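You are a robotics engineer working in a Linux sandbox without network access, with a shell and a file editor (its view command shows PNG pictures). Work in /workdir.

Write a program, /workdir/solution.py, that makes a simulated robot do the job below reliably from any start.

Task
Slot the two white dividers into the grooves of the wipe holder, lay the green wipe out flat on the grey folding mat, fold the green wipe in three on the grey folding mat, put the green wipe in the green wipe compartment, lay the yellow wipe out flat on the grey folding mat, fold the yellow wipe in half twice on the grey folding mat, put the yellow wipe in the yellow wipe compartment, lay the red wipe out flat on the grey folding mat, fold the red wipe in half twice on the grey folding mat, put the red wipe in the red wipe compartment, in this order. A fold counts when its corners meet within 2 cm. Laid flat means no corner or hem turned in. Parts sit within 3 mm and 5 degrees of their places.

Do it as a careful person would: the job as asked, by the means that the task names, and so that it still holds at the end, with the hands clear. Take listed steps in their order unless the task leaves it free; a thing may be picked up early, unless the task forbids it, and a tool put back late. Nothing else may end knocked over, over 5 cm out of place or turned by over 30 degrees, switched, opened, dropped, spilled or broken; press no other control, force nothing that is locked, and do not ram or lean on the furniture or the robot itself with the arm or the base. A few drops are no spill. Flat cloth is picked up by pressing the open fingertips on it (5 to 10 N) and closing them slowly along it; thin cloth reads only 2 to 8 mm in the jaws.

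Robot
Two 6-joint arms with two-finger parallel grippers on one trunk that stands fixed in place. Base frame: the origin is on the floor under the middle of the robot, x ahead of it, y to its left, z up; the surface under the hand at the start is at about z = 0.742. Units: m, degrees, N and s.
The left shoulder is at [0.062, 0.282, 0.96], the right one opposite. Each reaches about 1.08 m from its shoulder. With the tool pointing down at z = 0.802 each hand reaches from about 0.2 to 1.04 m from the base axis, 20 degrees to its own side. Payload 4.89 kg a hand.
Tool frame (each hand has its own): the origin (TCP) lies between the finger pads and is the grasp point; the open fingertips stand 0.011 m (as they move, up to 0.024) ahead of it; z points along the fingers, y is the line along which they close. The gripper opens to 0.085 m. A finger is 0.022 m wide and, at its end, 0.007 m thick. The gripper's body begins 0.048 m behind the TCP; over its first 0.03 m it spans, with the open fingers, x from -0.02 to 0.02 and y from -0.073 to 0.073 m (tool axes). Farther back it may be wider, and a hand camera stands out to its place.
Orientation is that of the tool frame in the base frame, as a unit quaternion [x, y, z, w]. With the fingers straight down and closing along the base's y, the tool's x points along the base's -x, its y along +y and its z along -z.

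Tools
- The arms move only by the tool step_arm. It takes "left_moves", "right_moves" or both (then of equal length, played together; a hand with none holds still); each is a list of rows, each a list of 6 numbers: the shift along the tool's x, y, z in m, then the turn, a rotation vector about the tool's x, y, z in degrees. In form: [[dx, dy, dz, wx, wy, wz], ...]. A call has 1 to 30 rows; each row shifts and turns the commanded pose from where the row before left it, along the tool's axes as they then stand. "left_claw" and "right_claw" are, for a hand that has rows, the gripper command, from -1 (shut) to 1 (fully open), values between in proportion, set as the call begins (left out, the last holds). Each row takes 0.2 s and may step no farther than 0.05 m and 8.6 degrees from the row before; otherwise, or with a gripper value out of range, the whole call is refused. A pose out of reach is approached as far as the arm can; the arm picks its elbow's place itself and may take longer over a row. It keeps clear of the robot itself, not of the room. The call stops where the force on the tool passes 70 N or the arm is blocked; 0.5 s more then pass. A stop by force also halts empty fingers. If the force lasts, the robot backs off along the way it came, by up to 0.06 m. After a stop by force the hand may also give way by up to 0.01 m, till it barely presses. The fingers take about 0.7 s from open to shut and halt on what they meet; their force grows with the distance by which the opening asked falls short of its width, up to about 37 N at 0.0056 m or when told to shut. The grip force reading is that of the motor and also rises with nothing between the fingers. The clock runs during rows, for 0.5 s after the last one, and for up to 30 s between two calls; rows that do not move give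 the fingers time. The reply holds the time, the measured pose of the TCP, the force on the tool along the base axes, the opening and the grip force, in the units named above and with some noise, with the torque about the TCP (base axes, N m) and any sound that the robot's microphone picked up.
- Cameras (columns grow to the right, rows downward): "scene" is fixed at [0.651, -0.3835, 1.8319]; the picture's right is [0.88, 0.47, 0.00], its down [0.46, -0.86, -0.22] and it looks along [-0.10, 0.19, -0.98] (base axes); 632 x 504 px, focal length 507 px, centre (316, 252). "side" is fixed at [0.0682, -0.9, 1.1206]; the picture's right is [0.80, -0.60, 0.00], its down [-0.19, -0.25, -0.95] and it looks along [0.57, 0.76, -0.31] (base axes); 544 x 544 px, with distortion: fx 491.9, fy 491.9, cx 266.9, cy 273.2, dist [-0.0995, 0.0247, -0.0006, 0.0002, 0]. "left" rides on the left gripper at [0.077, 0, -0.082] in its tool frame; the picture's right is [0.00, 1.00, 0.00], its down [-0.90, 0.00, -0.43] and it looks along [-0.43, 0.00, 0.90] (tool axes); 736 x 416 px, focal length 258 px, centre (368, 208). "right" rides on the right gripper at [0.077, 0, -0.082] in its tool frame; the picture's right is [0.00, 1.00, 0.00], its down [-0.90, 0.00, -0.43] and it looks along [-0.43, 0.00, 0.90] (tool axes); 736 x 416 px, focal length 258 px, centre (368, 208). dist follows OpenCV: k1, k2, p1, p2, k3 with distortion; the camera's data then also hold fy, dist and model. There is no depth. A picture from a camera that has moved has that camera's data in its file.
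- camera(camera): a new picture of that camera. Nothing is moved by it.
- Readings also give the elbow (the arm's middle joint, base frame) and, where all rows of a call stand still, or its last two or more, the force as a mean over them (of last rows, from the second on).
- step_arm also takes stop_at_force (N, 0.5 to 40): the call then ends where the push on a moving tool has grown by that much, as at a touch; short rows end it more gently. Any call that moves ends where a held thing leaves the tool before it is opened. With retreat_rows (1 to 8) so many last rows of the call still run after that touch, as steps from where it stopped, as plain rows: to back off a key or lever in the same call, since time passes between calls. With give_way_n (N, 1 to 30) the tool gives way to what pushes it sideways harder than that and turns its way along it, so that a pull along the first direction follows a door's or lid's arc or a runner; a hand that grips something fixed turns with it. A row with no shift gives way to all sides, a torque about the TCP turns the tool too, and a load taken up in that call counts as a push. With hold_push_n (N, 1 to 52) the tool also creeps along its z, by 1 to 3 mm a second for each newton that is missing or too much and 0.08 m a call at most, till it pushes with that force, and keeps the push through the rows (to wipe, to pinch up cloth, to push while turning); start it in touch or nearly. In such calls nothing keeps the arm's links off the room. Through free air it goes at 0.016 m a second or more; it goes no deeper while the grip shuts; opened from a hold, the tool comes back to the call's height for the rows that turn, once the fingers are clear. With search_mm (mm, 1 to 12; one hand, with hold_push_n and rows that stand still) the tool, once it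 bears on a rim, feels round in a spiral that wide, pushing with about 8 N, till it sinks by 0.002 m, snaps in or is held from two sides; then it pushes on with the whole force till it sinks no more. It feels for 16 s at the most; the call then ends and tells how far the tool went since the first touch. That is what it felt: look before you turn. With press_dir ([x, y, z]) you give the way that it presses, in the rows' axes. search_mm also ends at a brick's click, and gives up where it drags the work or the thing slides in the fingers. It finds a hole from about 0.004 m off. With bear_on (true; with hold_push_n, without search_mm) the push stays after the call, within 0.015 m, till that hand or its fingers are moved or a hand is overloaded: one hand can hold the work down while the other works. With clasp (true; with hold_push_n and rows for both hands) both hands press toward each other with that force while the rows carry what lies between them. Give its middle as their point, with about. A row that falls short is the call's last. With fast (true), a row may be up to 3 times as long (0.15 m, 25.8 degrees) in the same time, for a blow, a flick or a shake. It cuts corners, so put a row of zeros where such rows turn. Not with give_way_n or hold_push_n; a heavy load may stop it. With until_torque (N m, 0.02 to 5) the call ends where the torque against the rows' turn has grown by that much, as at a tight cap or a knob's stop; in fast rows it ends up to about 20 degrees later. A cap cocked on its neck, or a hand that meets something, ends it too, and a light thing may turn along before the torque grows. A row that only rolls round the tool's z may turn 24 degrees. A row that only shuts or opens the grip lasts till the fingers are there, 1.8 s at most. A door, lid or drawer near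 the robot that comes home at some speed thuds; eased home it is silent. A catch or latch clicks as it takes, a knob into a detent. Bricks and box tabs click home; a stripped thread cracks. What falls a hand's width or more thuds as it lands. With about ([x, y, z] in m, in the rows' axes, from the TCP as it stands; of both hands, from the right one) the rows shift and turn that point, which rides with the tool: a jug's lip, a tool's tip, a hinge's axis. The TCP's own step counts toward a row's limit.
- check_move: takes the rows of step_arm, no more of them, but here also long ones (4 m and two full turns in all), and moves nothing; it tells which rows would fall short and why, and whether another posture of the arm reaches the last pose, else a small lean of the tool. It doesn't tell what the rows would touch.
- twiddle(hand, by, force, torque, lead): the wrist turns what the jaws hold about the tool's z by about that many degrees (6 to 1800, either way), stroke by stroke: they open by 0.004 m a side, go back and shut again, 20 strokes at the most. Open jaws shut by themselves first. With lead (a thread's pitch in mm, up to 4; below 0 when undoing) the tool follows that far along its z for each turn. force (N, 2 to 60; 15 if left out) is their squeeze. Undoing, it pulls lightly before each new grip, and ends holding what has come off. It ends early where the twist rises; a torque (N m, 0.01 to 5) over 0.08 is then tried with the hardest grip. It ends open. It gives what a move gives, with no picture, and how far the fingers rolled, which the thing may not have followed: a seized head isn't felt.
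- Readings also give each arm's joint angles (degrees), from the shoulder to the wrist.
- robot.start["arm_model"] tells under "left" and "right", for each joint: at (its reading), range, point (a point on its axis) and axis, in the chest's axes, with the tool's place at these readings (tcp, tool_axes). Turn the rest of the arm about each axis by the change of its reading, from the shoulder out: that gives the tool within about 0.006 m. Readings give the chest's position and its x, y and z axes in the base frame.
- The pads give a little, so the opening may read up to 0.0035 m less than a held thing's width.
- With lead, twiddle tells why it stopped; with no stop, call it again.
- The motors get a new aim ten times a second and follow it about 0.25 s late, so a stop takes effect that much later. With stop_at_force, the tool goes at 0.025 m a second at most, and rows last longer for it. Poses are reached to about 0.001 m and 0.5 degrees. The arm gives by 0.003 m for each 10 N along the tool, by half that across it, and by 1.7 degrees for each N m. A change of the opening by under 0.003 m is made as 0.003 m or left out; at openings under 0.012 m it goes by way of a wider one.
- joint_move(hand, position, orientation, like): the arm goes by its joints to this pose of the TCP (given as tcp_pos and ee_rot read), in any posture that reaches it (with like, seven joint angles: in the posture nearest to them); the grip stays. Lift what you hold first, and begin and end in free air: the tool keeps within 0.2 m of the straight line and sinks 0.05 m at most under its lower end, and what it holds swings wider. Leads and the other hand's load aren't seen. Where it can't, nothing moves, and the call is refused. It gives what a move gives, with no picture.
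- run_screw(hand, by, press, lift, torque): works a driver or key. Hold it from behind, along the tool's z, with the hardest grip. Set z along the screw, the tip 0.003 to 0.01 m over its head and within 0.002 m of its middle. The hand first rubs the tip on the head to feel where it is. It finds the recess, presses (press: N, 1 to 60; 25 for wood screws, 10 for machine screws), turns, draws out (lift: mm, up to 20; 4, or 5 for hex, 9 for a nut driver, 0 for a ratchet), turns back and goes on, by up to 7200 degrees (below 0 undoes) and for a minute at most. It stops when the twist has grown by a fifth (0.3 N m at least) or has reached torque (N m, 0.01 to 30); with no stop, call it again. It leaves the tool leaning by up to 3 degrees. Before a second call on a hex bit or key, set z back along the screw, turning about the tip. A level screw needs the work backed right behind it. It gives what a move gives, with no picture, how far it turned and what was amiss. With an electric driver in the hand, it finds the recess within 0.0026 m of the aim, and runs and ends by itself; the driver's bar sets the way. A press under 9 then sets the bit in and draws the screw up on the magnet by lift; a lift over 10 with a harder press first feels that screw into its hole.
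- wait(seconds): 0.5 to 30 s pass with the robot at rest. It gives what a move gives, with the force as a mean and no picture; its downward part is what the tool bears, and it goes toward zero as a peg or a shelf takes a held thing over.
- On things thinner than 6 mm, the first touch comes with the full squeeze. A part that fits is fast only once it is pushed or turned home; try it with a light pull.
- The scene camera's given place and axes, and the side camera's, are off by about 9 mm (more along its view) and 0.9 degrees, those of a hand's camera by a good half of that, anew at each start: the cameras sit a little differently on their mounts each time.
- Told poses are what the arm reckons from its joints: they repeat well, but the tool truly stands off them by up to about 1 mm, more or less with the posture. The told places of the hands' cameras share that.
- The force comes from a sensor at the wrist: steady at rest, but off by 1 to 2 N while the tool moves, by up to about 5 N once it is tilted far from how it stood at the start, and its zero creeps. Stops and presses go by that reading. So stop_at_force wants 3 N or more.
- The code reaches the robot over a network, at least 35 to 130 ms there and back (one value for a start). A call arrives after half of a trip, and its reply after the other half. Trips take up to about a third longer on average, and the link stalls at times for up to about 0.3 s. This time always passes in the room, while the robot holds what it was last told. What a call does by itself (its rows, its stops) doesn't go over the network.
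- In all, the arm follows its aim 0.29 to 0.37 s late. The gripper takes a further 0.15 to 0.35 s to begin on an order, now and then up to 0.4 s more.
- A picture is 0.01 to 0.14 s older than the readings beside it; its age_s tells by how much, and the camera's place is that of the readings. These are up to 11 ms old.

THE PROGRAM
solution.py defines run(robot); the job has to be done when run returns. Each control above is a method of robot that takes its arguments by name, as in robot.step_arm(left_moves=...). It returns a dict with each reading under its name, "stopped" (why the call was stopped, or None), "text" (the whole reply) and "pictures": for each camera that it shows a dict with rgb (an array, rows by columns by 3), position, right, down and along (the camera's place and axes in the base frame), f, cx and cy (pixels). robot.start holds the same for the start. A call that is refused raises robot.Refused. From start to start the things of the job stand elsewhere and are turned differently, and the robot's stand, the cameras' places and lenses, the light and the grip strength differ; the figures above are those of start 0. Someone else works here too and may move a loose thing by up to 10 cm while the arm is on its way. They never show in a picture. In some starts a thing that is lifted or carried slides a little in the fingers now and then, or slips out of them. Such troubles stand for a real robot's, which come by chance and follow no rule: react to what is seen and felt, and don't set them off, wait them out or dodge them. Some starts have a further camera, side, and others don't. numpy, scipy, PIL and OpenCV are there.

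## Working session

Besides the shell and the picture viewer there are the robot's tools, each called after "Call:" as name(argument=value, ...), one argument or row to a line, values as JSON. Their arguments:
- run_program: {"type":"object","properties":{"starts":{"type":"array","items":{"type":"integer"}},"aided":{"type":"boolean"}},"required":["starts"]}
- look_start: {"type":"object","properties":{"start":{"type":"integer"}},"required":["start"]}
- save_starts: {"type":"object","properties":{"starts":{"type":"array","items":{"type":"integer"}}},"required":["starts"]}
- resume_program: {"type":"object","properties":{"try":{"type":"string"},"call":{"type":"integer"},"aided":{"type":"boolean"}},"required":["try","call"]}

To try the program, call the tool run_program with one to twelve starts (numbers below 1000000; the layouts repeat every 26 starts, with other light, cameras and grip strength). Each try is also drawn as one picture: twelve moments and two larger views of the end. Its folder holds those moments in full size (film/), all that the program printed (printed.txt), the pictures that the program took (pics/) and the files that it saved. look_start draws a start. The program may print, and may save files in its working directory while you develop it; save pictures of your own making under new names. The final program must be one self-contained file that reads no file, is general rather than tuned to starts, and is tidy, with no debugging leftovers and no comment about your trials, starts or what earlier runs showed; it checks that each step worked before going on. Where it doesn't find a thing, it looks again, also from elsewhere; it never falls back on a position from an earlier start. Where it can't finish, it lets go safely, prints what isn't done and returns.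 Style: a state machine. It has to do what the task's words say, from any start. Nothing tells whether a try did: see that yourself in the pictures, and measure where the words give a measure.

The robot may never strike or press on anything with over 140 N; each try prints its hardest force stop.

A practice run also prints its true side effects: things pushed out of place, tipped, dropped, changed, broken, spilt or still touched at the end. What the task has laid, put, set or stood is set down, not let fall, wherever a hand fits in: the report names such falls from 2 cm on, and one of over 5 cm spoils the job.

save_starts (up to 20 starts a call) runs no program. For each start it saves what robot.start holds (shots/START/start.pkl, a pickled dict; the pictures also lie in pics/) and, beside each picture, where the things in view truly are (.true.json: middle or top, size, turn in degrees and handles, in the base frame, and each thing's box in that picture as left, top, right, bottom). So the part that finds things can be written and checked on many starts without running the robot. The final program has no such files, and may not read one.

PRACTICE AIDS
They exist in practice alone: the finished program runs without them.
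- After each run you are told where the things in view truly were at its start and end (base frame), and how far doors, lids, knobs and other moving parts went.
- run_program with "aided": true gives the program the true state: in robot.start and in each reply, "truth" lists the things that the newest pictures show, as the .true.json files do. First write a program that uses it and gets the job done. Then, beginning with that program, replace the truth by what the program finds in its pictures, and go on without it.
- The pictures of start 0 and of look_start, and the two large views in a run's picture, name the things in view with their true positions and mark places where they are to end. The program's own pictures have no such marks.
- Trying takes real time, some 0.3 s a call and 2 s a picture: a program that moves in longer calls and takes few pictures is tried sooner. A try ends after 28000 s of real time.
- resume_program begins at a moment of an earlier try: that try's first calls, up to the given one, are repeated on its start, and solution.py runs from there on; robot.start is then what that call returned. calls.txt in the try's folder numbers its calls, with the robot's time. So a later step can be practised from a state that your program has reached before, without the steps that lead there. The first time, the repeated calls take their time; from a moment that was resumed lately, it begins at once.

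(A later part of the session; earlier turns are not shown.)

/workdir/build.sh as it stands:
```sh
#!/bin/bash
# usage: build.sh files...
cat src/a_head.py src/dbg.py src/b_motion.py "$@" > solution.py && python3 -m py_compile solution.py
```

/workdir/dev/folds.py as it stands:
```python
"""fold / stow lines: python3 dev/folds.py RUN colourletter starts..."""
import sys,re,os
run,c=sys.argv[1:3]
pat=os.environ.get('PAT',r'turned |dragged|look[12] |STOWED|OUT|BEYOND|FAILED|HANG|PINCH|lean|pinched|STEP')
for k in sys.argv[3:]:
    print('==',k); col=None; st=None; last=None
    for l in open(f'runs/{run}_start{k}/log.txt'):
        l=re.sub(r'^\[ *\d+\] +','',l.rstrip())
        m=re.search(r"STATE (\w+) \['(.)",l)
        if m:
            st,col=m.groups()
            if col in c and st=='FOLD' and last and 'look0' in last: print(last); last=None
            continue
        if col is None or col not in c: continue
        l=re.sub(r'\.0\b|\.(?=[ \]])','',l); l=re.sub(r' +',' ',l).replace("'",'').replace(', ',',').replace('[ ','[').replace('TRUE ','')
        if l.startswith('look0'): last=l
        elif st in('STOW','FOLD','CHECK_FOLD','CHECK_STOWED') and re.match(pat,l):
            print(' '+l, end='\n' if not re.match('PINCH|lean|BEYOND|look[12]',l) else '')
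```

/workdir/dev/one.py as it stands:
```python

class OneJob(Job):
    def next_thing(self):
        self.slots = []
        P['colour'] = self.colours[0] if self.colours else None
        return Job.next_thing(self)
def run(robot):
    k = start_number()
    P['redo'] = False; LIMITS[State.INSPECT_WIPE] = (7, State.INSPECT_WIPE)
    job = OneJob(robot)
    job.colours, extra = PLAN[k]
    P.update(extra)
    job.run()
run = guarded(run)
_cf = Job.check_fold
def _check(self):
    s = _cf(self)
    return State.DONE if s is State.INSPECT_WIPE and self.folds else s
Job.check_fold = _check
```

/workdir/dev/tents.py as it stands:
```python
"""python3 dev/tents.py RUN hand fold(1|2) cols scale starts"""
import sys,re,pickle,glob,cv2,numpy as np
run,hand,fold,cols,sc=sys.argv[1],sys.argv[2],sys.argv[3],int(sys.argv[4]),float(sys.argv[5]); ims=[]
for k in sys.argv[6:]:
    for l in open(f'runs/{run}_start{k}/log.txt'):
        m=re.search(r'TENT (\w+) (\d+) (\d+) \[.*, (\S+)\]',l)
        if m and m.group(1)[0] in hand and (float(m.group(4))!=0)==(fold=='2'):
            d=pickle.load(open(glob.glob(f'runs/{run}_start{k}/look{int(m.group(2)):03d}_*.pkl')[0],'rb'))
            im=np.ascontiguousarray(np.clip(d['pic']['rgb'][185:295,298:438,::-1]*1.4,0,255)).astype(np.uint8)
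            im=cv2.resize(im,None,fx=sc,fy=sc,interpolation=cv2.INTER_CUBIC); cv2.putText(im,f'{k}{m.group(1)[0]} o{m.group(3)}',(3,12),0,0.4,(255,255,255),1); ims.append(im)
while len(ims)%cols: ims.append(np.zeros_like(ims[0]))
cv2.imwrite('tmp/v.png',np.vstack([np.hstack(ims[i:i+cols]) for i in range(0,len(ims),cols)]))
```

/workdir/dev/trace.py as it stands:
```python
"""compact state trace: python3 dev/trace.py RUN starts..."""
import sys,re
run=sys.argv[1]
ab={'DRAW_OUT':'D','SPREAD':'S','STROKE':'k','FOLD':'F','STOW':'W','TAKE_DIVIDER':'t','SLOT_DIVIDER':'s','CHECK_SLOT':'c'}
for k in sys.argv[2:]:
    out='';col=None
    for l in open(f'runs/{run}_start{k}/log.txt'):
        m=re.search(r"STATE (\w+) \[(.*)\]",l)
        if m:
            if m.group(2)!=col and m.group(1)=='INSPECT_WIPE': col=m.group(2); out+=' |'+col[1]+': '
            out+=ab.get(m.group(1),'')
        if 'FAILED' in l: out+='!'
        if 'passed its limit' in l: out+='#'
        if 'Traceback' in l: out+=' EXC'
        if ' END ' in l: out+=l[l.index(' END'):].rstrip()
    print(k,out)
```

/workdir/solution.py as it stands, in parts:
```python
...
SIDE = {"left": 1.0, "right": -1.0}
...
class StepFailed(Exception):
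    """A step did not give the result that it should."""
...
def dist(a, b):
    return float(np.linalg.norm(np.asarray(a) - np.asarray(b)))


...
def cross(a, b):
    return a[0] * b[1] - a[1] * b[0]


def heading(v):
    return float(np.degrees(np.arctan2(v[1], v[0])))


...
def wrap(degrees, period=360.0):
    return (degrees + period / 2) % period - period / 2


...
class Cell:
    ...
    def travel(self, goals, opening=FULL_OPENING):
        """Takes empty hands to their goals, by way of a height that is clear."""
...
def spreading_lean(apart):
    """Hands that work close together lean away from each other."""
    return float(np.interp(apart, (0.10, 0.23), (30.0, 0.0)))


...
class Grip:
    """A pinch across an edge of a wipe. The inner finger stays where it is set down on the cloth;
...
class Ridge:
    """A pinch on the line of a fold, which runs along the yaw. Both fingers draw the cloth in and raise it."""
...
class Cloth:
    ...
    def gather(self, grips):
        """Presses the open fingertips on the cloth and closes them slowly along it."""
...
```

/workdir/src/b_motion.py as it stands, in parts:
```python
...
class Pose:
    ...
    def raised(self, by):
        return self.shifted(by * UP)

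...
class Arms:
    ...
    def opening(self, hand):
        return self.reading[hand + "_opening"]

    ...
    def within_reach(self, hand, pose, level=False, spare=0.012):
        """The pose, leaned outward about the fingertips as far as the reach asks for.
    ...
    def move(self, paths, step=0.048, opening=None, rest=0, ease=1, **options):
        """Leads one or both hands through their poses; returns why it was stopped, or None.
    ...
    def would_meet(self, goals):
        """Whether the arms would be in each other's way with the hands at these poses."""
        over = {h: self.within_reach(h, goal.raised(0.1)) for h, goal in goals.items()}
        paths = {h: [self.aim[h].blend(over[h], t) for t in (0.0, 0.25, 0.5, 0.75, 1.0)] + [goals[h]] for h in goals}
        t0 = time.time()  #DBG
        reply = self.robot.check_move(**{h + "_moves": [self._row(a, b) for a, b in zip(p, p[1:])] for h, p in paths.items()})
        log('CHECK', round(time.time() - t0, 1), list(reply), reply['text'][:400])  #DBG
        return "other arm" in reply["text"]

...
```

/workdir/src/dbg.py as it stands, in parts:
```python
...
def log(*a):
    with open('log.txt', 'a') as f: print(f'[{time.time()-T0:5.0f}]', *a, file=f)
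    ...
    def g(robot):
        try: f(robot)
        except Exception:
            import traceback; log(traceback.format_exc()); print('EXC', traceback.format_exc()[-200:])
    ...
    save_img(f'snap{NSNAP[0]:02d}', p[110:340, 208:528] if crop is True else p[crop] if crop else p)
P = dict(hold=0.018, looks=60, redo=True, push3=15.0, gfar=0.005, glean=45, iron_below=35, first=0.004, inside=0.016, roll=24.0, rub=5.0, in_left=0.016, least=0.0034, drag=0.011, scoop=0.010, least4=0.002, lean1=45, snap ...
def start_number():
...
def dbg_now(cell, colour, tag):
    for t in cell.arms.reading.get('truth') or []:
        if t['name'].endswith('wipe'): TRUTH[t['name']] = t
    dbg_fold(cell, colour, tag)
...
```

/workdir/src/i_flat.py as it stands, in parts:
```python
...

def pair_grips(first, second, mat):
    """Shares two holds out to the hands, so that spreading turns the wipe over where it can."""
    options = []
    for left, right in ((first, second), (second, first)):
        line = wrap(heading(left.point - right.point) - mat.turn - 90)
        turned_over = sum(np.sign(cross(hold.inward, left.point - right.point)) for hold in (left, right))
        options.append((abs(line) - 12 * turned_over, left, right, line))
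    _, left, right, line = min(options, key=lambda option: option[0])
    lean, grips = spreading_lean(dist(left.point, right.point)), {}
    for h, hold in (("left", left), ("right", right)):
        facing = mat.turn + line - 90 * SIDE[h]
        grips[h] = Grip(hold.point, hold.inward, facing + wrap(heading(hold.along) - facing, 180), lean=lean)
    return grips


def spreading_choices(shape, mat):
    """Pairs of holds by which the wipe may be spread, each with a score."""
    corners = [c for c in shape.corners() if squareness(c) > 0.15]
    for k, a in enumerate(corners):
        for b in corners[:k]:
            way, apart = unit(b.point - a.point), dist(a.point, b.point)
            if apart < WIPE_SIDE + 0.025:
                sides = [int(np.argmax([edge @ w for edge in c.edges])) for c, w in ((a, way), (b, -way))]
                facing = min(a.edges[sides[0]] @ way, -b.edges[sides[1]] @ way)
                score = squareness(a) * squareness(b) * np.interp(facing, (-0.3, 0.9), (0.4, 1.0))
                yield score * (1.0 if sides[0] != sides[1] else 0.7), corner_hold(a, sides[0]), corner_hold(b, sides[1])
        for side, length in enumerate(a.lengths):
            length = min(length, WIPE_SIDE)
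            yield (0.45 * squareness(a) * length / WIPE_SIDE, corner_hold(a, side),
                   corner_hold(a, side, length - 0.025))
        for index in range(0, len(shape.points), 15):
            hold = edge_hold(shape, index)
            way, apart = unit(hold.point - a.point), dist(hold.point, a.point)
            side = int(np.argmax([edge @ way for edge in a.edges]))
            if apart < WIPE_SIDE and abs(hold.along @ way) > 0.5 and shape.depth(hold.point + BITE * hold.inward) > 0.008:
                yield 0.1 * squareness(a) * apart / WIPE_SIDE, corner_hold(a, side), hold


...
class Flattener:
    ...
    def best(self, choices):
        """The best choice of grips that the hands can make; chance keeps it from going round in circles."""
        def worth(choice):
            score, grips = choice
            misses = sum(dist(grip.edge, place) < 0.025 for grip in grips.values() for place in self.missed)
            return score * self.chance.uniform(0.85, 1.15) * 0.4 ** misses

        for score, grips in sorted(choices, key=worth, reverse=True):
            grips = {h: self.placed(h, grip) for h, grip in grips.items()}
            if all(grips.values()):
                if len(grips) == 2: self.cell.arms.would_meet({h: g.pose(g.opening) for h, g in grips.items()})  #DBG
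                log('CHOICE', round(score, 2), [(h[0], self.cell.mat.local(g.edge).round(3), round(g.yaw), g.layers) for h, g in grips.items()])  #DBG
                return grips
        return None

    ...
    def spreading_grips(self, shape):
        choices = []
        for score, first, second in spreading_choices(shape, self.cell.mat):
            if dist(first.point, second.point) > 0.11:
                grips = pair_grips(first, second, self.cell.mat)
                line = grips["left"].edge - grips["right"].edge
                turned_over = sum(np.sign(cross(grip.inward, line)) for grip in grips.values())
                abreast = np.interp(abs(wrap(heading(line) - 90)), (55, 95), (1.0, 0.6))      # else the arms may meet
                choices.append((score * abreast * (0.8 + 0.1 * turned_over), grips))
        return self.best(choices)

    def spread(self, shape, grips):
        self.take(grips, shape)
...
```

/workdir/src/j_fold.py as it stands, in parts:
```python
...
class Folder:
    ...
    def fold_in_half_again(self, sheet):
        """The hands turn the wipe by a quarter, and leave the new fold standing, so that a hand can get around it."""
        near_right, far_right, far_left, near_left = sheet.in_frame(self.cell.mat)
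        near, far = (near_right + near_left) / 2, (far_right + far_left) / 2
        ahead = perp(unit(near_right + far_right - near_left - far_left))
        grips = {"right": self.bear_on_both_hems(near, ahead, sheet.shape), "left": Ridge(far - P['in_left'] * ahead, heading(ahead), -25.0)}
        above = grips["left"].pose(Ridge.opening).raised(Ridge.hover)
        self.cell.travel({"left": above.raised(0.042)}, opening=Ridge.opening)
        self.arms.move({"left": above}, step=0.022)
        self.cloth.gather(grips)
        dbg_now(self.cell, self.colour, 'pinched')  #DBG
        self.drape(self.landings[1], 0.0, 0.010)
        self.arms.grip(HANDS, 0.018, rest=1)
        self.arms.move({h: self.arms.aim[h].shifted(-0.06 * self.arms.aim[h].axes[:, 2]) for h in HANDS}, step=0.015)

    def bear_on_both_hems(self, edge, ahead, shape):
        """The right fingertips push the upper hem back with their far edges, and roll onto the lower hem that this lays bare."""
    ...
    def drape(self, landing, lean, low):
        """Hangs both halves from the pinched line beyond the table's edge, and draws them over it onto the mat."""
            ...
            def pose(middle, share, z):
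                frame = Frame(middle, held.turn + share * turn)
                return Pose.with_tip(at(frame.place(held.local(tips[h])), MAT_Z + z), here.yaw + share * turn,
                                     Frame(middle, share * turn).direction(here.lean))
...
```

View /workdir/tmp/v.png

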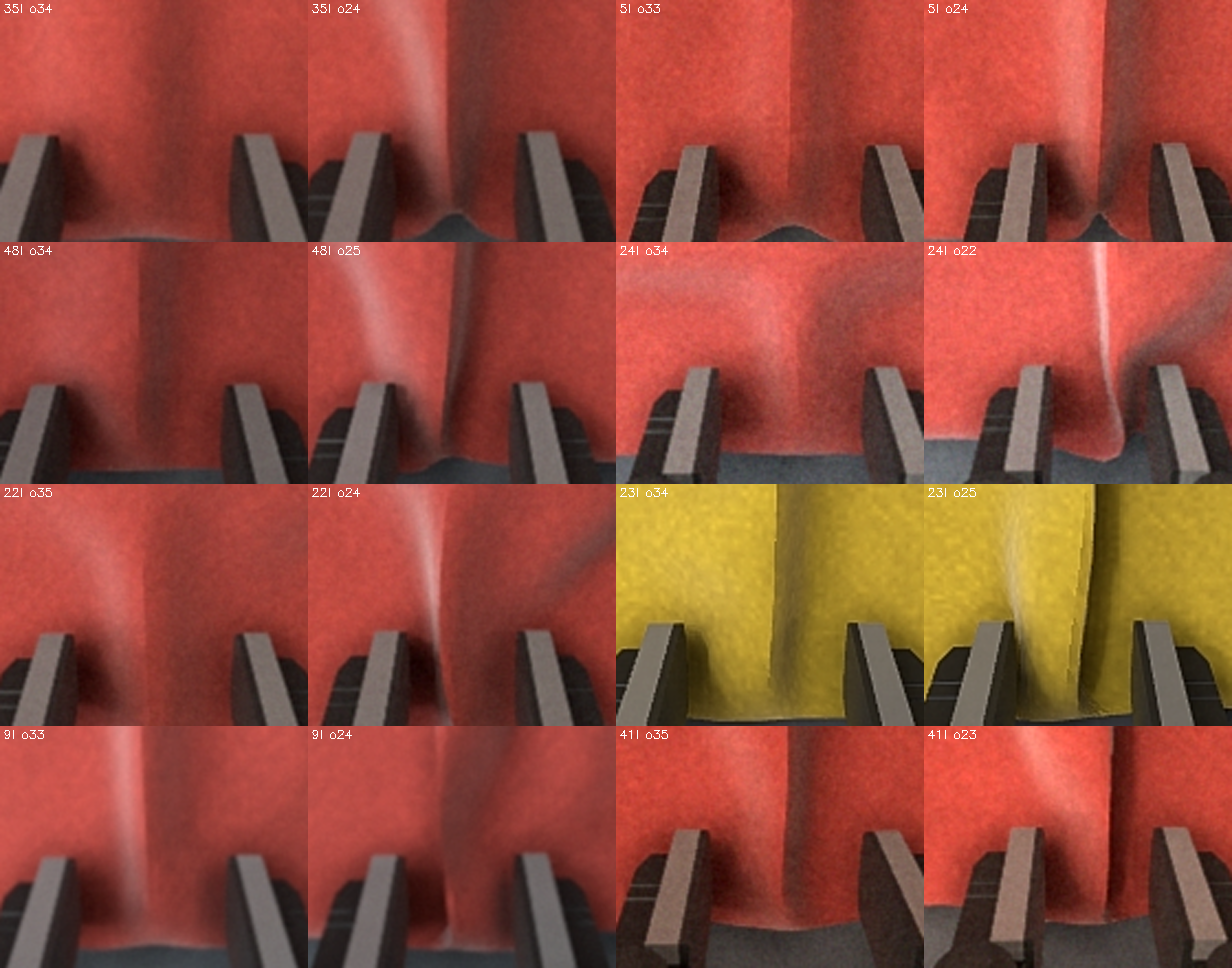

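```bash
cd /workdir && cp -r src old/src_v9 && python3 - <<'E'
import re
p='src/j_fold.py'; s=open(p).read()
old=s[s.index('        grips = {"right": self.bear_on_both_hems'):s.index("        dbg_now(self.cell, self.colour, 'pinched')  #DBG\n        self.drape(self.landings[1]")]
new='''        self.cloth.gather({"right": self.bear_on_both_hems(near, ahead, sheet.shape)})
        dbg_now(self.cell, self.colour, 'near')  #DBG
        if self.arms.opening("right") < P['both']:
            raise StepFailed("the pinch did not catch both hems")
        self.arms.move({"right": self.arms.aim["right"].raised(P['lift'])}, step=0.01)
        ridge = Ridge(far - P['in_left'] * ahead, heading(ahead), -25.0)
        above = ridge.pose(Ridge.opening).raised(Ridge.hover)
        self.cell.travel({"left": above.raised(0.042)}, opening=Ridge.opening)
        self.arms.move({"left": above}, step=0.022)
        self.cloth.gather({"left": ridge})
'''
s=s.replace(old,new); open(p,'w').write(s)
p='src/i_flat.py'; s=open(p).read()
old=s[s.index('def pair_grips'):s.index('def spreading_choices')]
new='''def pair_grips(left, right, mat):
    """Grips for the two hands, and their worth: best abreast, and so that spreading turns the wipe over."""
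    across = left.point - right.point
    line, lean = wrap(heading(across) - mat.turn - 90), spreading_lean(np.linalg.norm(across))
    turned_over = sum(np.sign(cross(hold.inward, across)) for hold in (left, right))
    grips = {}
    for h, hold in (("left", left), ("right", right)):
        facing = mat.turn + line - 90 * SIDE[h]
        grips[h] = Grip(hold.point, hold.inward, facing + wrap(heading(hold.along) - facing, 180), lean=lean)
    return np.interp(abs(line), (55, 95, 112, 115), (1.0, 0.6, 0.5, 0.0)) * (0.8 + 0.1 * turned_over), grips


'''
s=s.replace(old,new)
old=s[s.index('            if dist(first.point, second.point) > 0.11:'):s.index('        return self.best(choices)\n\n    def spread')]
new='''            for worth, grips in (pair_grips(first, second, mat), pair_grips(second, first, mat)):
                if worth > 0 and dist(first.point, second.point) > 0.11:
                    choices.append((score * worth, grips))
'''
s=s.replace(old,new).replace('''        choices = []
        for score, first, second in spreading_choices(shape, self.cell.mat):''','''        mat, choices = self.cell.mat, []
        for score, first, second in spreading_choices(shape):''').replace('def spreading_choices(shape, mat):','def spreading_choices(shape):')
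s=s.replace('''            if all(grips.values()):
                if len(grips) == 2: self.cell.arms.would_meet({h: g.pose(g.opening) for h, g in grips.items()})  #DBG
''','''            if all(grips.values()) and not self.cell.arms.would_meet({h: g.pose(g.opening) for h, g in grips.items()}):
''')
open(p,'w').write(s)
p='src/b_motion.py'; s=open(p).read()
s=s.replace('''        over = {h: self.within_reach(h, goal.raised(0.1))''','''        if len(goals) < 2:
            return False
        over = {h: self.within_reach(h, goal.raised(0.1))''').replace("        t0 = time.time()  #DBG\n","").replace("log('CHECK', round(time.time() - t0, 1), list(reply), reply['text'][:400])","log('CHECK', reply['text'][:200])")
open(p,'w').write(s)
p='src/dbg.py'; s=open(p).read()
s=s.replace("in_left=0.016,","in_left=0.018, lift=0.02, both=0.0,"); open(p,'w').write(s)
E
cat > dev/plan.py <<'E'
A, B = {}, dict(lift=0.006, in_left=0.016)
PLAN = {41:(['red'],A), 48:(['red'],B), 9:(['red'],A), 35:(['red'],B), 27:(['red'],A), 22:(['red'],A), 23:(['yellow'],A), 5:(['red'],B), 24:(['red'],B), 15:(['red'],A), 49:(['yellow'],B), 1:(['red'],B)}
E
./build.sh src/[c-k]_*.py dev/plan.py dev/one.py && python3 -c "import ast;ast.parse(open('solution.py').read())"
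```

```text
(no output)
```

Call:
run_program(
  starts=[41,48,9,35,27,22,23,5,24,15,49,1],
  aided=true,
)

```text
start 41: the program ran to its end; ended at 245 s after 130 calls; force stops 0; side effects: none; picture: runs/094_start41/film.png
truly, at the start (base frame, m): white divider middle [0.801, -0.465, 0.78], turned -90.0 degrees; white divider middle [0.845, -0.465, 0.78], turned -90.0 degrees; green wipe middle [0.879, -0.055, 0.755], its own corners [[0.899, -0.02, 0.741], [0.836, 0.043, 0.754], [0.821, -0.149, 0.741], [0.955, -0.166, 0.743]], 35% lying open; grey folding mat top [0.588, -0.105, 0.741], turned -90.0 degrees; green wipe compartment top [0.694, -0.473, 0.744], turned -90.0 degrees; yellow wipe middle [0.502, 0.266, 0.754], its own corners [[0.509, 0.233, 0.741], [0.572, 0.181, 0.751], [0.485, 0.322, 0.751], [0.423, 0.372, 0.742]], 31% lying open; yellow wipe compartment top [0.532, -0.387, 0.744], turned -90.0 degrees; red wipe middle [0.824, 0.27, 0.757], its own corners [[0.802, 0.282, 0.741], [0.737, 0.228, 0.759], [0.847, 0.274, 0.764], [0.929, 0.318, 0.744]], 28% lying open; red wipe compartment top [0.532, -0.559, 0.744], turned -90.0 degrees
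truly, at the end (base frame, m): white divider middle [0.801, -0.465, 0.78], turned -90.0 degrees; white divider middle [0.845, -0.465, 0.78], turned -90.0 degrees; green wipe middle [0.879, -0.055, 0.755], its own corners [[0.899, -0.02, 0.741], [0.836, 0.043, 0.754], [0.821, -0.149, 0.741], [0.955, -0.166, 0.743]], 35% lying open; grey folding mat top [0.588, -0.105, 0.741], turned -90.0 degrees; green wipe compartment top [0.694, -0.473, 0.744], turned -90.0 degrees; yellow wipe middle [0.502, 0.266, 0.754], its own corners [[0.509, 0.233, 0.741], [0.572, 0.181, 0.751], [0.485, 0.322, 0.751], [0.423, 0.372, 0.742]], 31% lying open; yellow wipe compartment top [0.532, -0.387, 0.744], turned -90.0 degrees; red wipe middle [0.581, -0.091, 0.743], its own corners [[0.719, 0.045, 0.747], [0.722, -0.223, 0.749], [0.451, -0.225, 0.754], [0.454, 0.043, 0.743]], 99% lying open; red wipe compartment top [0.532, -0.559, 0.744], turned -90.0 degrees
Not done: the red wipe

start 48: the program ran to its end; ended at 236 s after 137 calls; force stops 0; side effects: none; picture: runs/094_start48/film.png
truly, at the start (base frame, m): white divider middle [0.701, -0.365, 0.78], turned -90.0 degrees; white divider middle [0.745, -0.365, 0.78], turned -90.0 degrees; green wipe middle [0.773, 0.045, 0.754], its own corners [[0.785, 0.086, 0.741], [0.719, 0.136, 0.751], [0.746, -0.054, 0.741], [0.844, -0.058, 0.743]], 34% lying open; grey folding mat top [0.488, -0.005, 0.741], turned -90.0 degrees; green wipe compartment top [0.594, -0.373, 0.744], turned -90.0 degrees; yellow wipe middle [0.43, 0.308, 0.756], its own corners [[0.41, 0.272, 0.741], [0.478, 0.209, 0.756], [0.455, 0.411, 0.741], [0.35, 0.363, 0.742]], 28% lying open; yellow wipe compartment top [0.432, -0.287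, 0.744], turned -90.0 degrees; red wipe middle [0.723, 0.384, 0.755], its own corners [[0.694, 0.367, 0.741], [0.644, 0.306, 0.748], [0.828, 0.401, 0.741], [0.799, 0.49, 0.742]], 35% lying open; red wipe compartment top [0.432, -0.459, 0.744], turned -90.0 degrees
truly, at the end (base frame, m): white divider middle [0.701, -0.365, 0.78], turned -90.0 degrees; white divider middle [0.745, -0.365, 0.78], turned -90.0 degrees; green wipe middle [0.773, 0.045, 0.754], its own corners [[0.785, 0.086, 0.741], [0.719, 0.136, 0.751], [0.746, -0.054, 0.741], [0.844, -0.058, 0.743]], 34% lying open; grey folding mat top [0.488, -0.005, 0.741], turned -90.0 degrees; green wipe compartment top [0.594, -0.373, 0.744], turned -90.0 degrees; yellow wipe middle [0.43, 0.308, 0.756], its own corners [[0.41, 0.272, 0.741], [0.478, 0.209, 0.756], [0.455, 0.411, 0.741], [0.35, 0.363, 0.742]], 28% lying open; yellow wipe compartment top [0.432, -0.287, 0.744], turned -90.0 degrees; red wipe middle [0.48, 0.015, 0.744], its own corners [[0.612, -0.121, 0.755], [0.615, 0.129, 0.757], [0.348, 0.156, 0.748], [0.343, -0.119, 0.749]], 95% lying open; red wipe compartment top [0.432, -0.459, 0.744], turned -90.0 degrees
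Not done: the red wipe

start 9: the program ran to its end; ended at 173 s after 101 calls; force stops 0; side effects: none; picture: runs/094_start9/film.png
truly, at the start (base frame, m): white divider middle [0.851, -0.315, 0.78], turned -90.0 degrees; white divider middle [0.895, -0.315, 0.78], turned -90.0 degrees; green wipe middle [0.945, 0.1, 0.756], its own corners [[0.969, 0.131, 0.741], [0.907, 0.194, 0.763], [0.848, 0.034, 0.741], [0.963, -0.002, 0.745]], 31% lying open; grey folding mat top [0.638, 0.045, 0.741], turned -90.0 degrees; green wipe compartment top [0.744, -0.323, 0.744], turned -90.0 degrees; yellow wipe middle [0.548, 0.394, 0.756], its own corners [[0.52, 0.358, 0.741], [0.583, 0.293, 0.75], [0.608, 0.481, 0.741], [0.471, 0.508, 0.744]], 36% lying open; yellow wipe compartment top [0.582, -0.237, 0.744], turned -90.0 degrees; red wipe middle [0.806, 0.421, 0.756], its own corners [[0.778, 0.449, 0.741], [0.701, 0.412, 0.753], [0.884, 0.385, 0.742], [0.916, 0.487, 0.746]], 35% lying open; red wipe compartment top [0.582, -0.409, 0.744], turned -90.0 degrees
truly, at the end (base frame, m): white divider middle [0.851, -0.315, 0.78], turned -90.0 degrees; white divider middle [0.895, -0.315, 0.78], turned -90.0 degrees; green wipe middle [0.945, 0.1, 0.756], its own corners [[0.969, 0.131, 0.741], [0.907, 0.194, 0.763], [0.848, 0.034, 0.741], [0.963, -0.002, 0.745]], 31% lying open; grey folding mat top [0.638, 0.045, 0.741], turned -90.0 degrees; green wipe compartment top [0.744, -0.323, 0.744], turned -90.0 degrees; yellow wipe middle [0.548, 0.394, 0.756], its own corners [[0.52, 0.358, 0.741], [0.583, 0.293, 0.75], [0.608, 0.481, 0.741], [0.471, 0.508, 0.744]], 36% lying open; yellow wipe compartment top [0.582, -0.237, 0.744],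 turned -90.0 degrees; red wipe middle [0.569, -0.014, 0.748], its own corners [[0.506, -0.066, 0.748], [0.506, -0.068, 0.746], [0.516, -0.093, 0.76], [0.526, -0.094, 0.745]], 26% lying open; red wipe compartment top [0.582, -0.409, 0.744], turned -90.0 degrees
Not done: the red wipe

start 35: the program ran to its end; ended at 209 s after 133 calls; force stops 0; side effects: none; picture: runs/094_start35/film.png
truly, at the start (base frame, m): white divider middle [0.851, -0.315, 0.78], turned -90.0 degrees; white divider middle [0.895, -0.315, 0.78], turned -90.0 degrees; green wipe middle [0.945, 0.1, 0.756], its own corners [[0.969, 0.131, 0.741], [0.907, 0.194, 0.763], [0.848, 0.034, 0.741], [0.963, -0.002, 0.745]], 31% lying open; grey folding mat top [0.638, 0.045, 0.741], turned -90.0 degrees; green wipe compartment top [0.744, -0.323, 0.744], turned -90.0 degrees; yellow wipe middle [0.548, 0.394, 0.756], its own corners [[0.52, 0.358, 0.741], [0.583, 0.293, 0.75], [0.608, 0.481, 0.741], [0.471, 0.508, 0.744]], 36% lying open; yellow wipe compartment top [0.582, -0.237, 0.744], turned -90.0 degrees; red wipe middle [0.806, 0.421, 0.756], its own corners [[0.778, 0.449, 0.741], [0.701, 0.412, 0.753], [0.884, 0.385, 0.742], [0.916, 0.487, 0.746]], 35% lying open; red wipe compartment top [0.582, -0.409, 0.744], turned -90.0 degrees
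truly, at the end (base frame, m): white divider middle [0.851, -0.315, 0.78], turned -90.0 degrees; white divider middle [0.895, -0.315, 0.78], turned -90.0 degrees; green wipe middle [0.945, 0.1, 0.756], its own corners [[0.969, 0.131, 0.741], [0.907, 0.194, 0.763], [0.848, 0.034, 0.741], [0.963, -0.002, 0.745]], 31% lying open; grey folding mat top [0.638, 0.045, 0.741], turned -90.0 degrees; green wipe compartment top [0.744, -0.323, 0.744], turned -90.0 degrees; yellow wipe middle [0.548, 0.394, 0.756], its own corners [[0.52, 0.358, 0.741], [0.583, 0.293, 0.75], [0.608, 0.481, 0.741], [0.471, 0.508, 0.744]], 36% lying open; yellow wipe compartment top [0.582, -0.237, 0.744], turned -90.0 degrees; red wipe middle [0.598, -0.405, 0.748], its own corners [[0.543, -0.469, 0.745], [0.527, -0.466, 0.745], [0.524, -0.467, 0.746], [0.53, -0.456, 0.758]], 26% lying open; red wipe compartment top [0.582, -0.409, 0.744], turned -90.0 degrees
Done.

start 27: the program ran to its end; ended at 258 s after 154 calls; force stops 0; side effects: none; picture: runs/094_start27/film.png
truly, at the start (base frame, m): white divider middle [0.751, -0.365, 0.78], turned -90.0 degrees; white divider middle [0.795, -0.365, 0.78], turned -90.0 degrees; green wipe middle [0.838, 0.109, 0.756], its own corners [[0.867, 0.136, 0.741], [0.816, 0.206, 0.761], [0.777, 0.029, 0.741], [0.871, 0.016, 0.743]], 26% lying open; grey folding mat top [0.538, -0.005, 0.741], turned -90.0 degrees; green wipe compartment top [0.644, -0.373, 0.744], turned -90.0 degrees; yellow wipe middle [0.483, 0.299, 0.756], its own corners [[0.458, 0.273, 0.741], [0.521, 0.206, 0.758], [0.549, 0.387, 0.741], [0.451, 0.408, 0.742]], 30% lying open; yellow wipe compartment top [0.482, -0.287, 0.744], turned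 -90.0 degrees; red wipe middle [0.72, 0.341, 0.755], its own corners [[0.682, 0.363, 0.741], [0.62, 0.293, 0.756], [0.81, 0.301, 0.741], [0.819, 0.417, 0.742]], 33% lying open; red wipe compartment top [0.482, -0.459, 0.744], turned -90.0 degrees
truly, at the end (base frame, m): white divider middle [0.751, -0.365, 0.78], turned -90.0 degrees; white divider middle [0.795, -0.365, 0.78], turned -90.0 degrees; green wipe middle [0.838, 0.109, 0.756], its own corners [[0.867, 0.136, 0.741], [0.816, 0.206, 0.761], [0.777, 0.029, 0.741], [0.871, 0.016, 0.743]], 26% lying open; grey folding mat top [0.538, -0.005, 0.741], turned -90.0 degrees; green wipe compartment top [0.644, -0.373, 0.744], turned -90.0 degrees; yellow wipe middle [0.483, 0.299, 0.756], its own corners [[0.458, 0.273, 0.741], [0.521, 0.206, 0.758], [0.549, 0.387, 0.741], [0.451, 0.408, 0.742]], 30% lying open; yellow wipe compartment top [0.482, -0.287, 0.744], turned -90.0 degrees; red wipe middle [0.497, -0.459, 0.749], its own corners [[0.434, -0.522, 0.745], [0.44, -0.526, 0.753], [0.43, -0.525, 0.752], [0.428, -0.519, 0.754]], 25% lying open; red wipe compartment top [0.482, -0.459, 0.744], turned -90.0 degrees
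Done.

start 22: the program ran to its end; ended at 242 s after 146 calls; force stops 0; side effects: none; picture: runs/094_start22/film.png
truly, at the start (base frame, m): white divider middle [0.701, -0.365, 0.78], turned -90.0 degrees; white divider middle [0.745, -0.365, 0.78], turned -90.0 degrees; green wipe middle [0.773, 0.044, 0.754], its own corners [[0.785, 0.085, 0.741], [0.719, 0.136, 0.751], [0.746, -0.054, 0.741], [0.843, -0.058, 0.743]], 34% lying open; grey folding mat top [0.488, -0.005, 0.741], turned -90.0 degrees; green wipe compartment top [0.594, -0.373, 0.744], turned -90.0 degrees; yellow wipe middle [0.43, 0.308, 0.756], its own corners [[0.41, 0.272, 0.741], [0.478, 0.209, 0.756], [0.455, 0.411, 0.741], [0.35, 0.363, 0.742]], 28% lying open; yellow wipe compartment top [0.432, -0.287, 0.744], turned -90.0 degrees; red wipe middle [0.723, 0.383, 0.755], its own corners [[0.694, 0.367, 0.741], [0.645, 0.306, 0.748], [0.828, 0.4, 0.741], [0.799, 0.49, 0.742]], 35% lying open; red wipe compartment top [0.432, -0.459, 0.744], turned -90.0 degrees
truly, at the end (base frame, m): white divider middle [0.701, -0.365, 0.78], turned -90.0 degrees; white divider middle [0.745, -0.365, 0.78], turned -90.0 degrees; green wipe middle [0.773, 0.044, 0.754], its own corners [[0.785, 0.085, 0.741], [0.719, 0.136, 0.751], [0.746, -0.054, 0.741], [0.843, -0.058, 0.743]], 34% lying open; grey folding mat top [0.488, -0.005, 0.741], turned -90.0 degrees; green wipe compartment top [0.594, -0.373, 0.744], turned -90.0 degrees; yellow wipe middle [0.43, 0.308, 0.756], its own corners [[0.41, 0.272, 0.741], [0.478, 0.209, 0.756], [0.455, 0.411, 0.741], [0.35, 0.363, 0.742]], 28% lying open; yellow wipe compartment top [0.432, -0.287, 0.744], turned -90.0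 degrees; red wipe middle [0.447, -0.464, 0.75], its own corners [[0.383, -0.532, 0.75], [0.396, -0.53, 0.745], [0.376, -0.518, 0.767], [0.386, -0.527, 0.758]], 24% lying open; red wipe compartment top [0.432, -0.459, 0.744], turned -90.0 degrees
Done.

start 23: the program ran to its end; ended at 225 s after 145 calls; force stops 0; side effects: none; picture: runs/094_start23/film.png
truly, at the start (base frame, m): white divider middle [0.751, -0.465, 0.78], turned -90.0 degrees; white divider middle [0.795, -0.465, 0.78], turned -90.0 degrees; green wipe middle [0.848, 0.019, 0.757], its own corners [[0.874, 0.054, 0.741], [0.816, 0.109, 0.757], [0.859, -0.016, 0.741], [0.899, -0.078, 0.743]], 25% lying open; grey folding mat top [0.538, -0.105, 0.741], turned -90.0 degrees; green wipe compartment top [0.644, -0.473, 0.744], turned -90.0 degrees; yellow wipe middle [0.479, 0.278, 0.757], its own corners [[0.471, 0.247, 0.741], [0.559, 0.216, 0.751], [0.514, 0.382, 0.741], [0.384, 0.355, 0.741]], 33% lying open; yellow wipe compartment top [0.482, -0.387, 0.744], turned -90.0 degrees; red wipe middle [0.72, 0.24, 0.755], its own corners [[0.682, 0.263, 0.741], [0.62, 0.193, 0.756], [0.81, 0.2, 0.741], [0.819, 0.316, 0.742]], 33% lying open; red wipe compartment top [0.482, -0.559, 0.744], turned -90.0 degrees
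truly, at the end (base frame, m): white divider middle [0.751, -0.465, 0.78], turned -90.0 degrees; white divider middle [0.795, -0.465, 0.78], turned -90.0 degrees; green wipe middle [0.848, 0.019, 0.757], its own corners [[0.874, 0.054, 0.741], [0.816, 0.109, 0.757], [0.859, -0.016, 0.741], [0.899, -0.078, 0.743]], 25% lying open; grey folding mat top [0.538, -0.105, 0.741], turned -90.0 degrees; green wipe compartment top [0.644, -0.473, 0.744], turned -90.0 degrees; yellow wipe middle [0.493, -0.387, 0.748], its own corners [[0.427, -0.46, 0.753], [0.428, -0.449, 0.745], [0.435, -0.451, 0.745], [0.444, -0.457, 0.767]], 27% lying open; yellow wipe compartment top [0.482, -0.387, 0.744], turned -90.0 degrees; red wipe middle [0.72, 0.24, 0.755], its own corners [[0.682, 0.263, 0.741], [0.62, 0.193, 0.756], [0.81, 0.2, 0.741], [0.819, 0.316, 0.742]], 33% lying open; red wipe compartment top [0.482, -0.559, 0.744], turned -90.0 degrees
spread: the pinch did not catch the wipe
Done.

start 5: the program ran to its end; ended at 213 s after 127 calls; force stops 0; side effects: none; picture: runs/094_start5/film.png
truly, at the start (base frame, m): white divider middle [0.801, -0.365, 0.78], turned -90.0 degrees; white divider middle [0.845, -0.365, 0.78], turned -90.0 degrees; green wipe middle [0.883, 0.09, 0.757], its own corners [[0.896, 0.126, 0.741], [0.83, 0.182, 0.761], [0.881, -0.026, 0.75], [0.893, 0.008, 0.741]], 28% lying open; grey folding mat top [0.588, -0.005, 0.741], turned -90.0 degrees; green wipe compartment top [0.694, -0.373, 0.744], turned -90.0 degrees; yellow wipe middle [0.545, 0.321, 0.755], its own corners [[0.543, 0.292, 0.741], [0.601, 0.228, 0.755], [0.515, 0.383, 0.743], [0.524, 0.403, 0.741]], 26% lying open; yellow wipe compartment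 top [0.532, -0.287, 0.744], turned -90.0 degrees; red wipe middle [0.814, 0.385, 0.754], its own corners [[0.773, 0.41, 0.741], [0.715, 0.346, 0.751], [0.909, 0.335, 0.741], [0.929, 0.454, 0.743]], 33% lying open; red wipe compartment top [0.532, -0.459, 0.744], turned -90.0 degrees
truly, at the end (base frame, m): white divider middle [0.801, -0.365, 0.78], turned -90.0 degrees; white divider middle [0.845, -0.365, 0.78], turned -90.0 degrees; green wipe middle [0.883, 0.09, 0.757], its own corners [[0.896, 0.126, 0.741], [0.83, 0.182, 0.761], [0.881, -0.026, 0.75], [0.893, 0.008, 0.741]], 28% lying open; grey folding mat top [0.588, -0.005, 0.741], turned -90.0 degrees; green wipe compartment top [0.694, -0.373, 0.744], turned -90.0 degrees; yellow wipe middle [0.545, 0.321, 0.755], its own corners [[0.543, 0.292, 0.741], [0.601, 0.228, 0.755], [0.515, 0.383, 0.743], [0.524, 0.403, 0.741]], 26% lying open; yellow wipe compartment top [0.532, -0.287, 0.744], turned -90.0 degrees; red wipe middle [0.577, 0.058, 0.752], its own corners [[0.554, -0.019, 0.765], [0.475, -0.031, 0.751], [0.575, -0.048, 0.742], [0.709, 0.123, 0.75]], 43% lying open; red wipe compartment top [0.532, -0.459, 0.744], turned -90.0 degrees
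Not done: the red wipe

start 24: the program ran to its end; ended at 193 s after 113 calls; force stops 0; side effects: none; picture: runs/094_start24/film.png
truly, at the start (base frame, m): white divider middle [0.801, -0.465, 0.78], turned -90.0 degrees; white divider middle [0.845, -0.465, 0.78], turned -90.0 degrees; green wipe middle [0.909, 0.005, 0.755], its own corners [[0.916, 0.046, 0.741], [0.874, 0.11, 0.754], [0.9, -0.082, 0.745], [0.988, -0.037, 0.743]], 29% lying open; grey folding mat top [0.588, -0.105, 0.741], turned -90.0 degrees; green wipe compartment top [0.694, -0.473, 0.744], turned -90.0 degrees; yellow wipe middle [0.526, 0.265, 0.755], its own corners [[0.499, 0.227, 0.741], [0.56, 0.16, 0.755], [0.589, 0.354, 0.741], [0.443, 0.379, 0.743]], 38% lying open; yellow wipe compartment top [0.532, -0.387, 0.744], turned -90.0 degrees; red wipe middle [0.77, 0.24, 0.755], its own corners [[0.732, 0.263, 0.741], [0.67, 0.193, 0.756], [0.86, 0.2, 0.741], [0.869, 0.316, 0.742]], 33% lying open; red wipe compartment top [0.532, -0.559, 0.744], turned -90.0 degrees
truly, at the end (base frame, m): white divider middle [0.801, -0.465, 0.78], turned -90.0 degrees; white divider middle [0.845, -0.465, 0.78], turned -90.0 degrees; green wipe middle [0.909, 0.005, 0.755], its own corners [[0.916, 0.046, 0.741], [0.874, 0.11, 0.754], [0.9, -0.082, 0.745], [0.988, -0.037, 0.743]], 29% lying open; grey folding mat top [0.588, -0.105, 0.741], turned -90.0 degrees; green wipe compartment top [0.694, -0.473, 0.744], turned -90.0 degrees; yellow wipe middle [0.526, 0.265, 0.755], its own corners [[0.499, 0.227, 0.741], [0.56, 0.16, 0.755], [0.589, 0.354, 0.741], [0.443, 0.379, 0.743]], 38% lying open; yellow wipe compartment top [0.532, -0.387, 0.744], turned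 -90.0 degrees; red wipe middle [0.538, -0.555, 0.748], its own corners [[0.469, -0.623, 0.747], [0.481, -0.619, 0.745], [0.472, -0.616, 0.764], [0.47, -0.613, 0.758]], 26% lying open; red wipe compartment top [0.532, -0.559, 0.744], turned -90.0 degrees
Done.

start 15: the program ran to its end; ended at 260 s after 154 calls; force stops 0; side effects: none; picture: runs/094_start15/film.png
truly, at the start (base frame, m): white divider middle [0.801, -0.465, 0.78], turned -90.0 degrees; white divider middle [0.845, -0.465, 0.78], turned -90.0 degrees; green wipe middle [0.879, -0.055, 0.755], its own corners [[0.899, -0.019, 0.741], [0.836, 0.044, 0.754], [0.821, -0.149, 0.741], [0.955, -0.166, 0.743]], 35% lying open; grey folding mat top [0.588, -0.105, 0.741], turned -90.0 degrees; green wipe compartment top [0.694, -0.473, 0.744], turned -90.0 degrees; yellow wipe middle [0.502, 0.266, 0.754], its own corners [[0.509, 0.233, 0.741], [0.572, 0.181, 0.751], [0.485, 0.322, 0.751], [0.422, 0.372, 0.742]], 31% lying open; yellow wipe compartment top [0.532, -0.387, 0.744], turned -90.0 degrees; red wipe middle [0.824, 0.271, 0.757], its own corners [[0.801, 0.282, 0.741], [0.737, 0.229, 0.759], [0.847, 0.274, 0.764], [0.929, 0.318, 0.744]], 28% lying open; red wipe compartment top [0.532, -0.559, 0.744], turned -90.0 degrees
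truly, at the end (base frame, m): white divider middle [0.801, -0.465, 0.78], turned -90.0 degrees; white divider middle [0.845, -0.465, 0.78], turned -90.0 degrees; green wipe middle [0.879, -0.055, 0.755], its own corners [[0.899, -0.019, 0.741], [0.836, 0.044, 0.754], [0.821, -0.149, 0.741], [0.955, -0.166, 0.743]], 35% lying open; grey folding mat top [0.588, -0.105, 0.741], turned -90.0 degrees; green wipe compartment top [0.694, -0.473, 0.744], turned -90.0 degrees; yellow wipe middle [0.502, 0.266, 0.754], its own corners [[0.509, 0.233, 0.741], [0.572, 0.181, 0.751], [0.485, 0.322, 0.751], [0.422, 0.372, 0.742]], 31% lying open; yellow wipe compartment top [0.532, -0.387, 0.744], turned -90.0 degrees; red wipe middle [0.547, -0.553, 0.749], its own corners [[0.484, -0.613, 0.754], [0.486, -0.614, 0.75], [0.46, -0.609, 0.754], [0.493, -0.621, 0.751]], 28% lying open; red wipe compartment top [0.532, -0.559, 0.744], turned -90.0 degrees
Done.

start 49: the program ran to its end; ended at 183 s after 117 calls; force stops 1, the hardest at 70 N; side effects: none; picture: runs/094_start49/film.png
truly, at the start (base frame, m): white divider middle [0.751, -0.465, 0.78], turned -90.0 degrees; white divider middle [0.795, -0.465, 0.78], turned -90.0 degrees; green wipe middle [0.848, 0.02, 0.757], its own corners [[0.874, 0.055, 0.741], [0.815, 0.109, 0.757], [0.859, -0.016, 0.741], [0.899, -0.077, 0.743]], 25% lying open; grey folding mat top [0.538, -0.105, 0.741], turned -90.0 degrees; green wipe compartment top [0.644, -0.473, 0.744], turned -90.0 degrees; yellow wipe middle [0.479, 0.278, 0.757], its own corners [[0.471, 0.247, 0.741], [0.559, 0.216, 0.751], [0.514, 0.382, 0.741], [0.384, 0.355, 0.741]], 33% lying open; yellow wipe compartment top [0.482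, -0.387, 0.744], turned -90.0 degrees; red wipe middle [0.72, 0.241, 0.755], its own corners [[0.682, 0.263, 0.741], [0.62, 0.193, 0.756], [0.81, 0.201, 0.741], [0.819, 0.317, 0.742]], 33% lying open; red wipe compartment top [0.482, -0.559, 0.744], turned -90.0 degrees
truly, at the end (base frame, m): white divider middle [0.751, -0.465, 0.78], turned -90.0 degrees; white divider middle [0.795, -0.465, 0.78], turned -90.0 degrees; green wipe middle [0.848, 0.02, 0.757], its own corners [[0.874, 0.055, 0.741], [0.815, 0.109, 0.757], [0.859, -0.016, 0.741], [0.899, -0.077, 0.743]], 25% lying open; grey folding mat top [0.538, -0.105, 0.741], turned -90.0 degrees; green wipe compartment top [0.644, -0.473, 0.744], turned -90.0 degrees; yellow wipe middle [0.526, -0.024, 0.75], its own corners [[0.417, 0.019, 0.746], [0.441, 0.057, 0.742], [0.48, -0.116, 0.742], [0.482, -0.121, 0.752]], 35% lying open; yellow wipe compartment top [0.482, -0.387, 0.744], turned -90.0 degrees; red wipe middle [0.72, 0.241, 0.755], its own corners [[0.682, 0.263, 0.741], [0.62, 0.193, 0.756], [0.81, 0.201, 0.741], [0.819, 0.317, 0.742]], 33% lying open; red wipe compartment top [0.482, -0.559, 0.744], turned -90.0 degrees
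Not done: the yellow wipe

start 1: the program ran to its end; ended at 221 s after 134 calls; force stops 0; side effects: none; picture: runs/094_start1/film.png
truly, at the start (base frame, m): white divider middle [0.751, -0.365, 0.78], turned -90.0 degrees; white divider middle [0.795, -0.365, 0.78], turned -90.0 degrees; green wipe middle [0.838, 0.109, 0.756], its own corners [[0.867, 0.136, 0.741], [0.816, 0.205, 0.761], [0.777, 0.029, 0.741], [0.871, 0.015, 0.743]], 26% lying open; grey folding mat top [0.538, -0.005, 0.741], turned -90.0 degrees; green wipe compartment top [0.644, -0.373, 0.744], turned -90.0 degrees; yellow wipe middle [0.483, 0.298, 0.756], its own corners [[0.459, 0.273, 0.741], [0.521, 0.205, 0.758], [0.55, 0.387, 0.741], [0.451, 0.408, 0.742]], 30% lying open; yellow wipe compartment top [0.482, -0.287, 0.744], turned -90.0 degrees; red wipe middle [0.72, 0.34, 0.755], its own corners [[0.682, 0.363, 0.741], [0.62, 0.293, 0.756], [0.81, 0.3, 0.741], [0.819, 0.416, 0.742]], 33% lying open; red wipe compartment top [0.482, -0.459, 0.744], turned -90.0 degrees
truly, at the end (base frame, m): white divider middle [0.751, -0.365, 0.78], turned -90.0 degrees; white divider middle [0.795, -0.365, 0.78], turned -90.0 degrees; green wipe middle [0.838, 0.109, 0.756], its own corners [[0.867, 0.136, 0.741], [0.816, 0.205, 0.761], [0.777, 0.029, 0.741], [0.871, 0.015, 0.743]], 26% lying open; grey folding mat top [0.538, -0.005, 0.741], turned -90.0 degrees; green wipe compartment top [0.644, -0.373, 0.744], turned -90.0 degrees; yellow wipe middle [0.483, 0.298, 0.756], its own corners [[0.459, 0.273, 0.741], [0.521, 0.205, 0.758], [0.55, 0.387, 0.741], [0.451, 0.408, 0.742]], 30% lying open; yellow wipe compartment top [0.482, -0.287, 0.744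], turned -90.0 degrees; red wipe middle [0.487, -0.453, 0.749], its own corners [[0.43, -0.517, 0.747], [0.417, -0.516, 0.749], [0.416, -0.523, 0.749], [0.42, -0.501, 0.762]], 27% lying open; red wipe compartment top [0.482, -0.459, 0.744], turned -90.0 degrees
Done.
```

```bash
cd /workdir; python3 dev/stage2.py 094 9 27 22 23 15 35 5 24 49 1 | cut -c1-220; PAT='look2 |STOWED|FAILED|PINCH.*R., -?2' python3 dev/folds.py 094 yr 9 27 22 23 15 35 5 24 49 1 | sed -E 's/(-?[0-9]+,-?[0-9]+,-?[0-9]+ ){4}//g' | cut -c1-250; python3 dev/trace.py 094 41 48 | cut -c1-900; python3 dev/tents.py 094 l 2 6 1.6 9 27 22 23 15 35 5 24 49 1
```

```text
  9 l1 u1,-1,5,-5 v-2,-2,2,1 | pd u0,0,4,-4 v-13,-12,14,11 | hg u4,10,-4,-10 v-25,-9,25,9 | l2 u8,8,-2,-12 v-14,-12,13,14
 27 l1 u0,0,1,-1 v0,-1,1,0 | pd u-2,2,1,-1 v-1,0,2,-1 | hg u-5,4,4,-3 v-2,-0,1,2 | l2 u1,4,1,-6 v0,1,-1,-1 | SD u-7,3,5,-1 v3,2,-4,-1
 22 l1 u2,-2,2,-2 v-2,2,4,-4 | pd u2,-2,2,-2 v-3,4,5,-5 | hg u-4,4,5,-6 v-8,4,8,-4 | l2 u6,5,-4,-7 v-10,0,8,1 | SD u9,-1,2,-11 v-9,0,5,3
 23 l1 u-4,4,-0,0 v-1,-1,1,2 | pd u-5,5,-2,2 v7,11,-7,-11 | hg u-19,2,10,8 v-7,17,-4,-6 | l2 u-7,6,2,-2 v3,9,-7,-5 | SD u-10,6,6,-2 v3,6,-5,-3
 15 l1 u1,-1,4,-4 v-2,-0,2,0 | pd u1,-1,4,-4 v-7,-4,6,4 | hg u-9,-3,24,-13 v-6,-5,0,10 | l2 u-5,-6,21,-10 v-3,0,-2,5 | SD u-3,-5,21,-12 v-1,-0,-5,7
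 35 l1 u-3,3,0,0 v-5,3,1,1 | pd u-4,4,2,-2 v-6,6,2,-2 | hg u-6,8,5,-7 v-2,-1,4,-0 | l2 u-3,7,5,-9 v-2,8,-2,-4 | SD u1,7,4,-12 v-8,2,2,4
 24 l1 u0,-0,0,0 v0,-1,1,-1 | pd u-2,2,2,-2 v2,3,5,-9 | hg u-4,4,8,-8 v-4,-1,7,-1 | l2 u0,4,4,-8 v-2,-4,4,2 | SD u1,3,4,-8 v-2,-5,5,1
 49 l1 u0,0,0,0 v-0,1,-2,2 | pd u-1,1,0,0 v2,6,-4,-2 | hg u-30,42,10,-22 v62,-81,-37,56 | l2 u-27,38,14,-25 v81,-59,-97,76
  1 l1 u-1,1,0,0 v-4,0,2,1 | pd u-1,1,1,-1 v-10,3,4,2 | hg u-6,4,4,-2 v-7,12,0,-5 | l2 u-0,4,3,-6 v-6,10,-2,-2 | SD u1,5,4,-9 v-13,9,2,3
== 9
look0 r 0.98 -141,156,1 133,150,7 128,-121,12 -144,-112,4
 look2 r 0.26 max2d 34 3d 35== 27
look0 r 0.97 -133,-126,3 -131,150,5 145,143,4 140,-126,14
 look2 r 0.26 max2d 10 3d 12 STOWED r 0.25 max2d 14 3d 14
== 22
look0 r 0.98 142,-127,9 -124,-111,13 -114,165,12 156,146,4
 look2 r 0.24 max2d 21 3d 31 STOWED r 0.24 max2d 23 3d 32
== 23
look0 y 0.98 132,147,2 134,-119,9 -140,-127,4 -144,143,15
 look2 y 0.26 max2d 16 3d 27 STOWED y 0.27 max2d 18 3d 28
== 15
look0 r 0.99 -143,154,1 128,149,12 127,-128,11 -146,-118,1
 look2 r 0.28 max2d 32 3d 32 STOWED r 0.28 max2d 35 3d 35
== 35
look0 r 0.98 -144,-119,7 130,-121,1 135,148,11 -133,151,12
 look2 r 0.27 max2d 19 3d 21 STOWED r 0.26 max2d 19 3d 23
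== 5
== 24
look0 r 0.97 140,-138,4 -136,-132,7 -120,145,1 150,119,15
 look2 r 0.27 max2d 13 3d 19 STOWED r 0.26 max2d 13 3d 21
== 49
look0 y 0.95 119,141,1 145,-120,2 -130,-143,1 -143,133,12
 look2 y 0.35 max2d 45 3d 45== 1
look0 r 0.98 -133,-128,1 140,-129,12 142,147,10 -129,149,13
 look2 r 0.26 max2d 16 3d 22 STOWED r 0.27 max2d 22 3d 26
41  |r: DDSSSkS END ['the red wipe'] 245
48  |r: DSDSSSS END ['the red wipe'] 236
```

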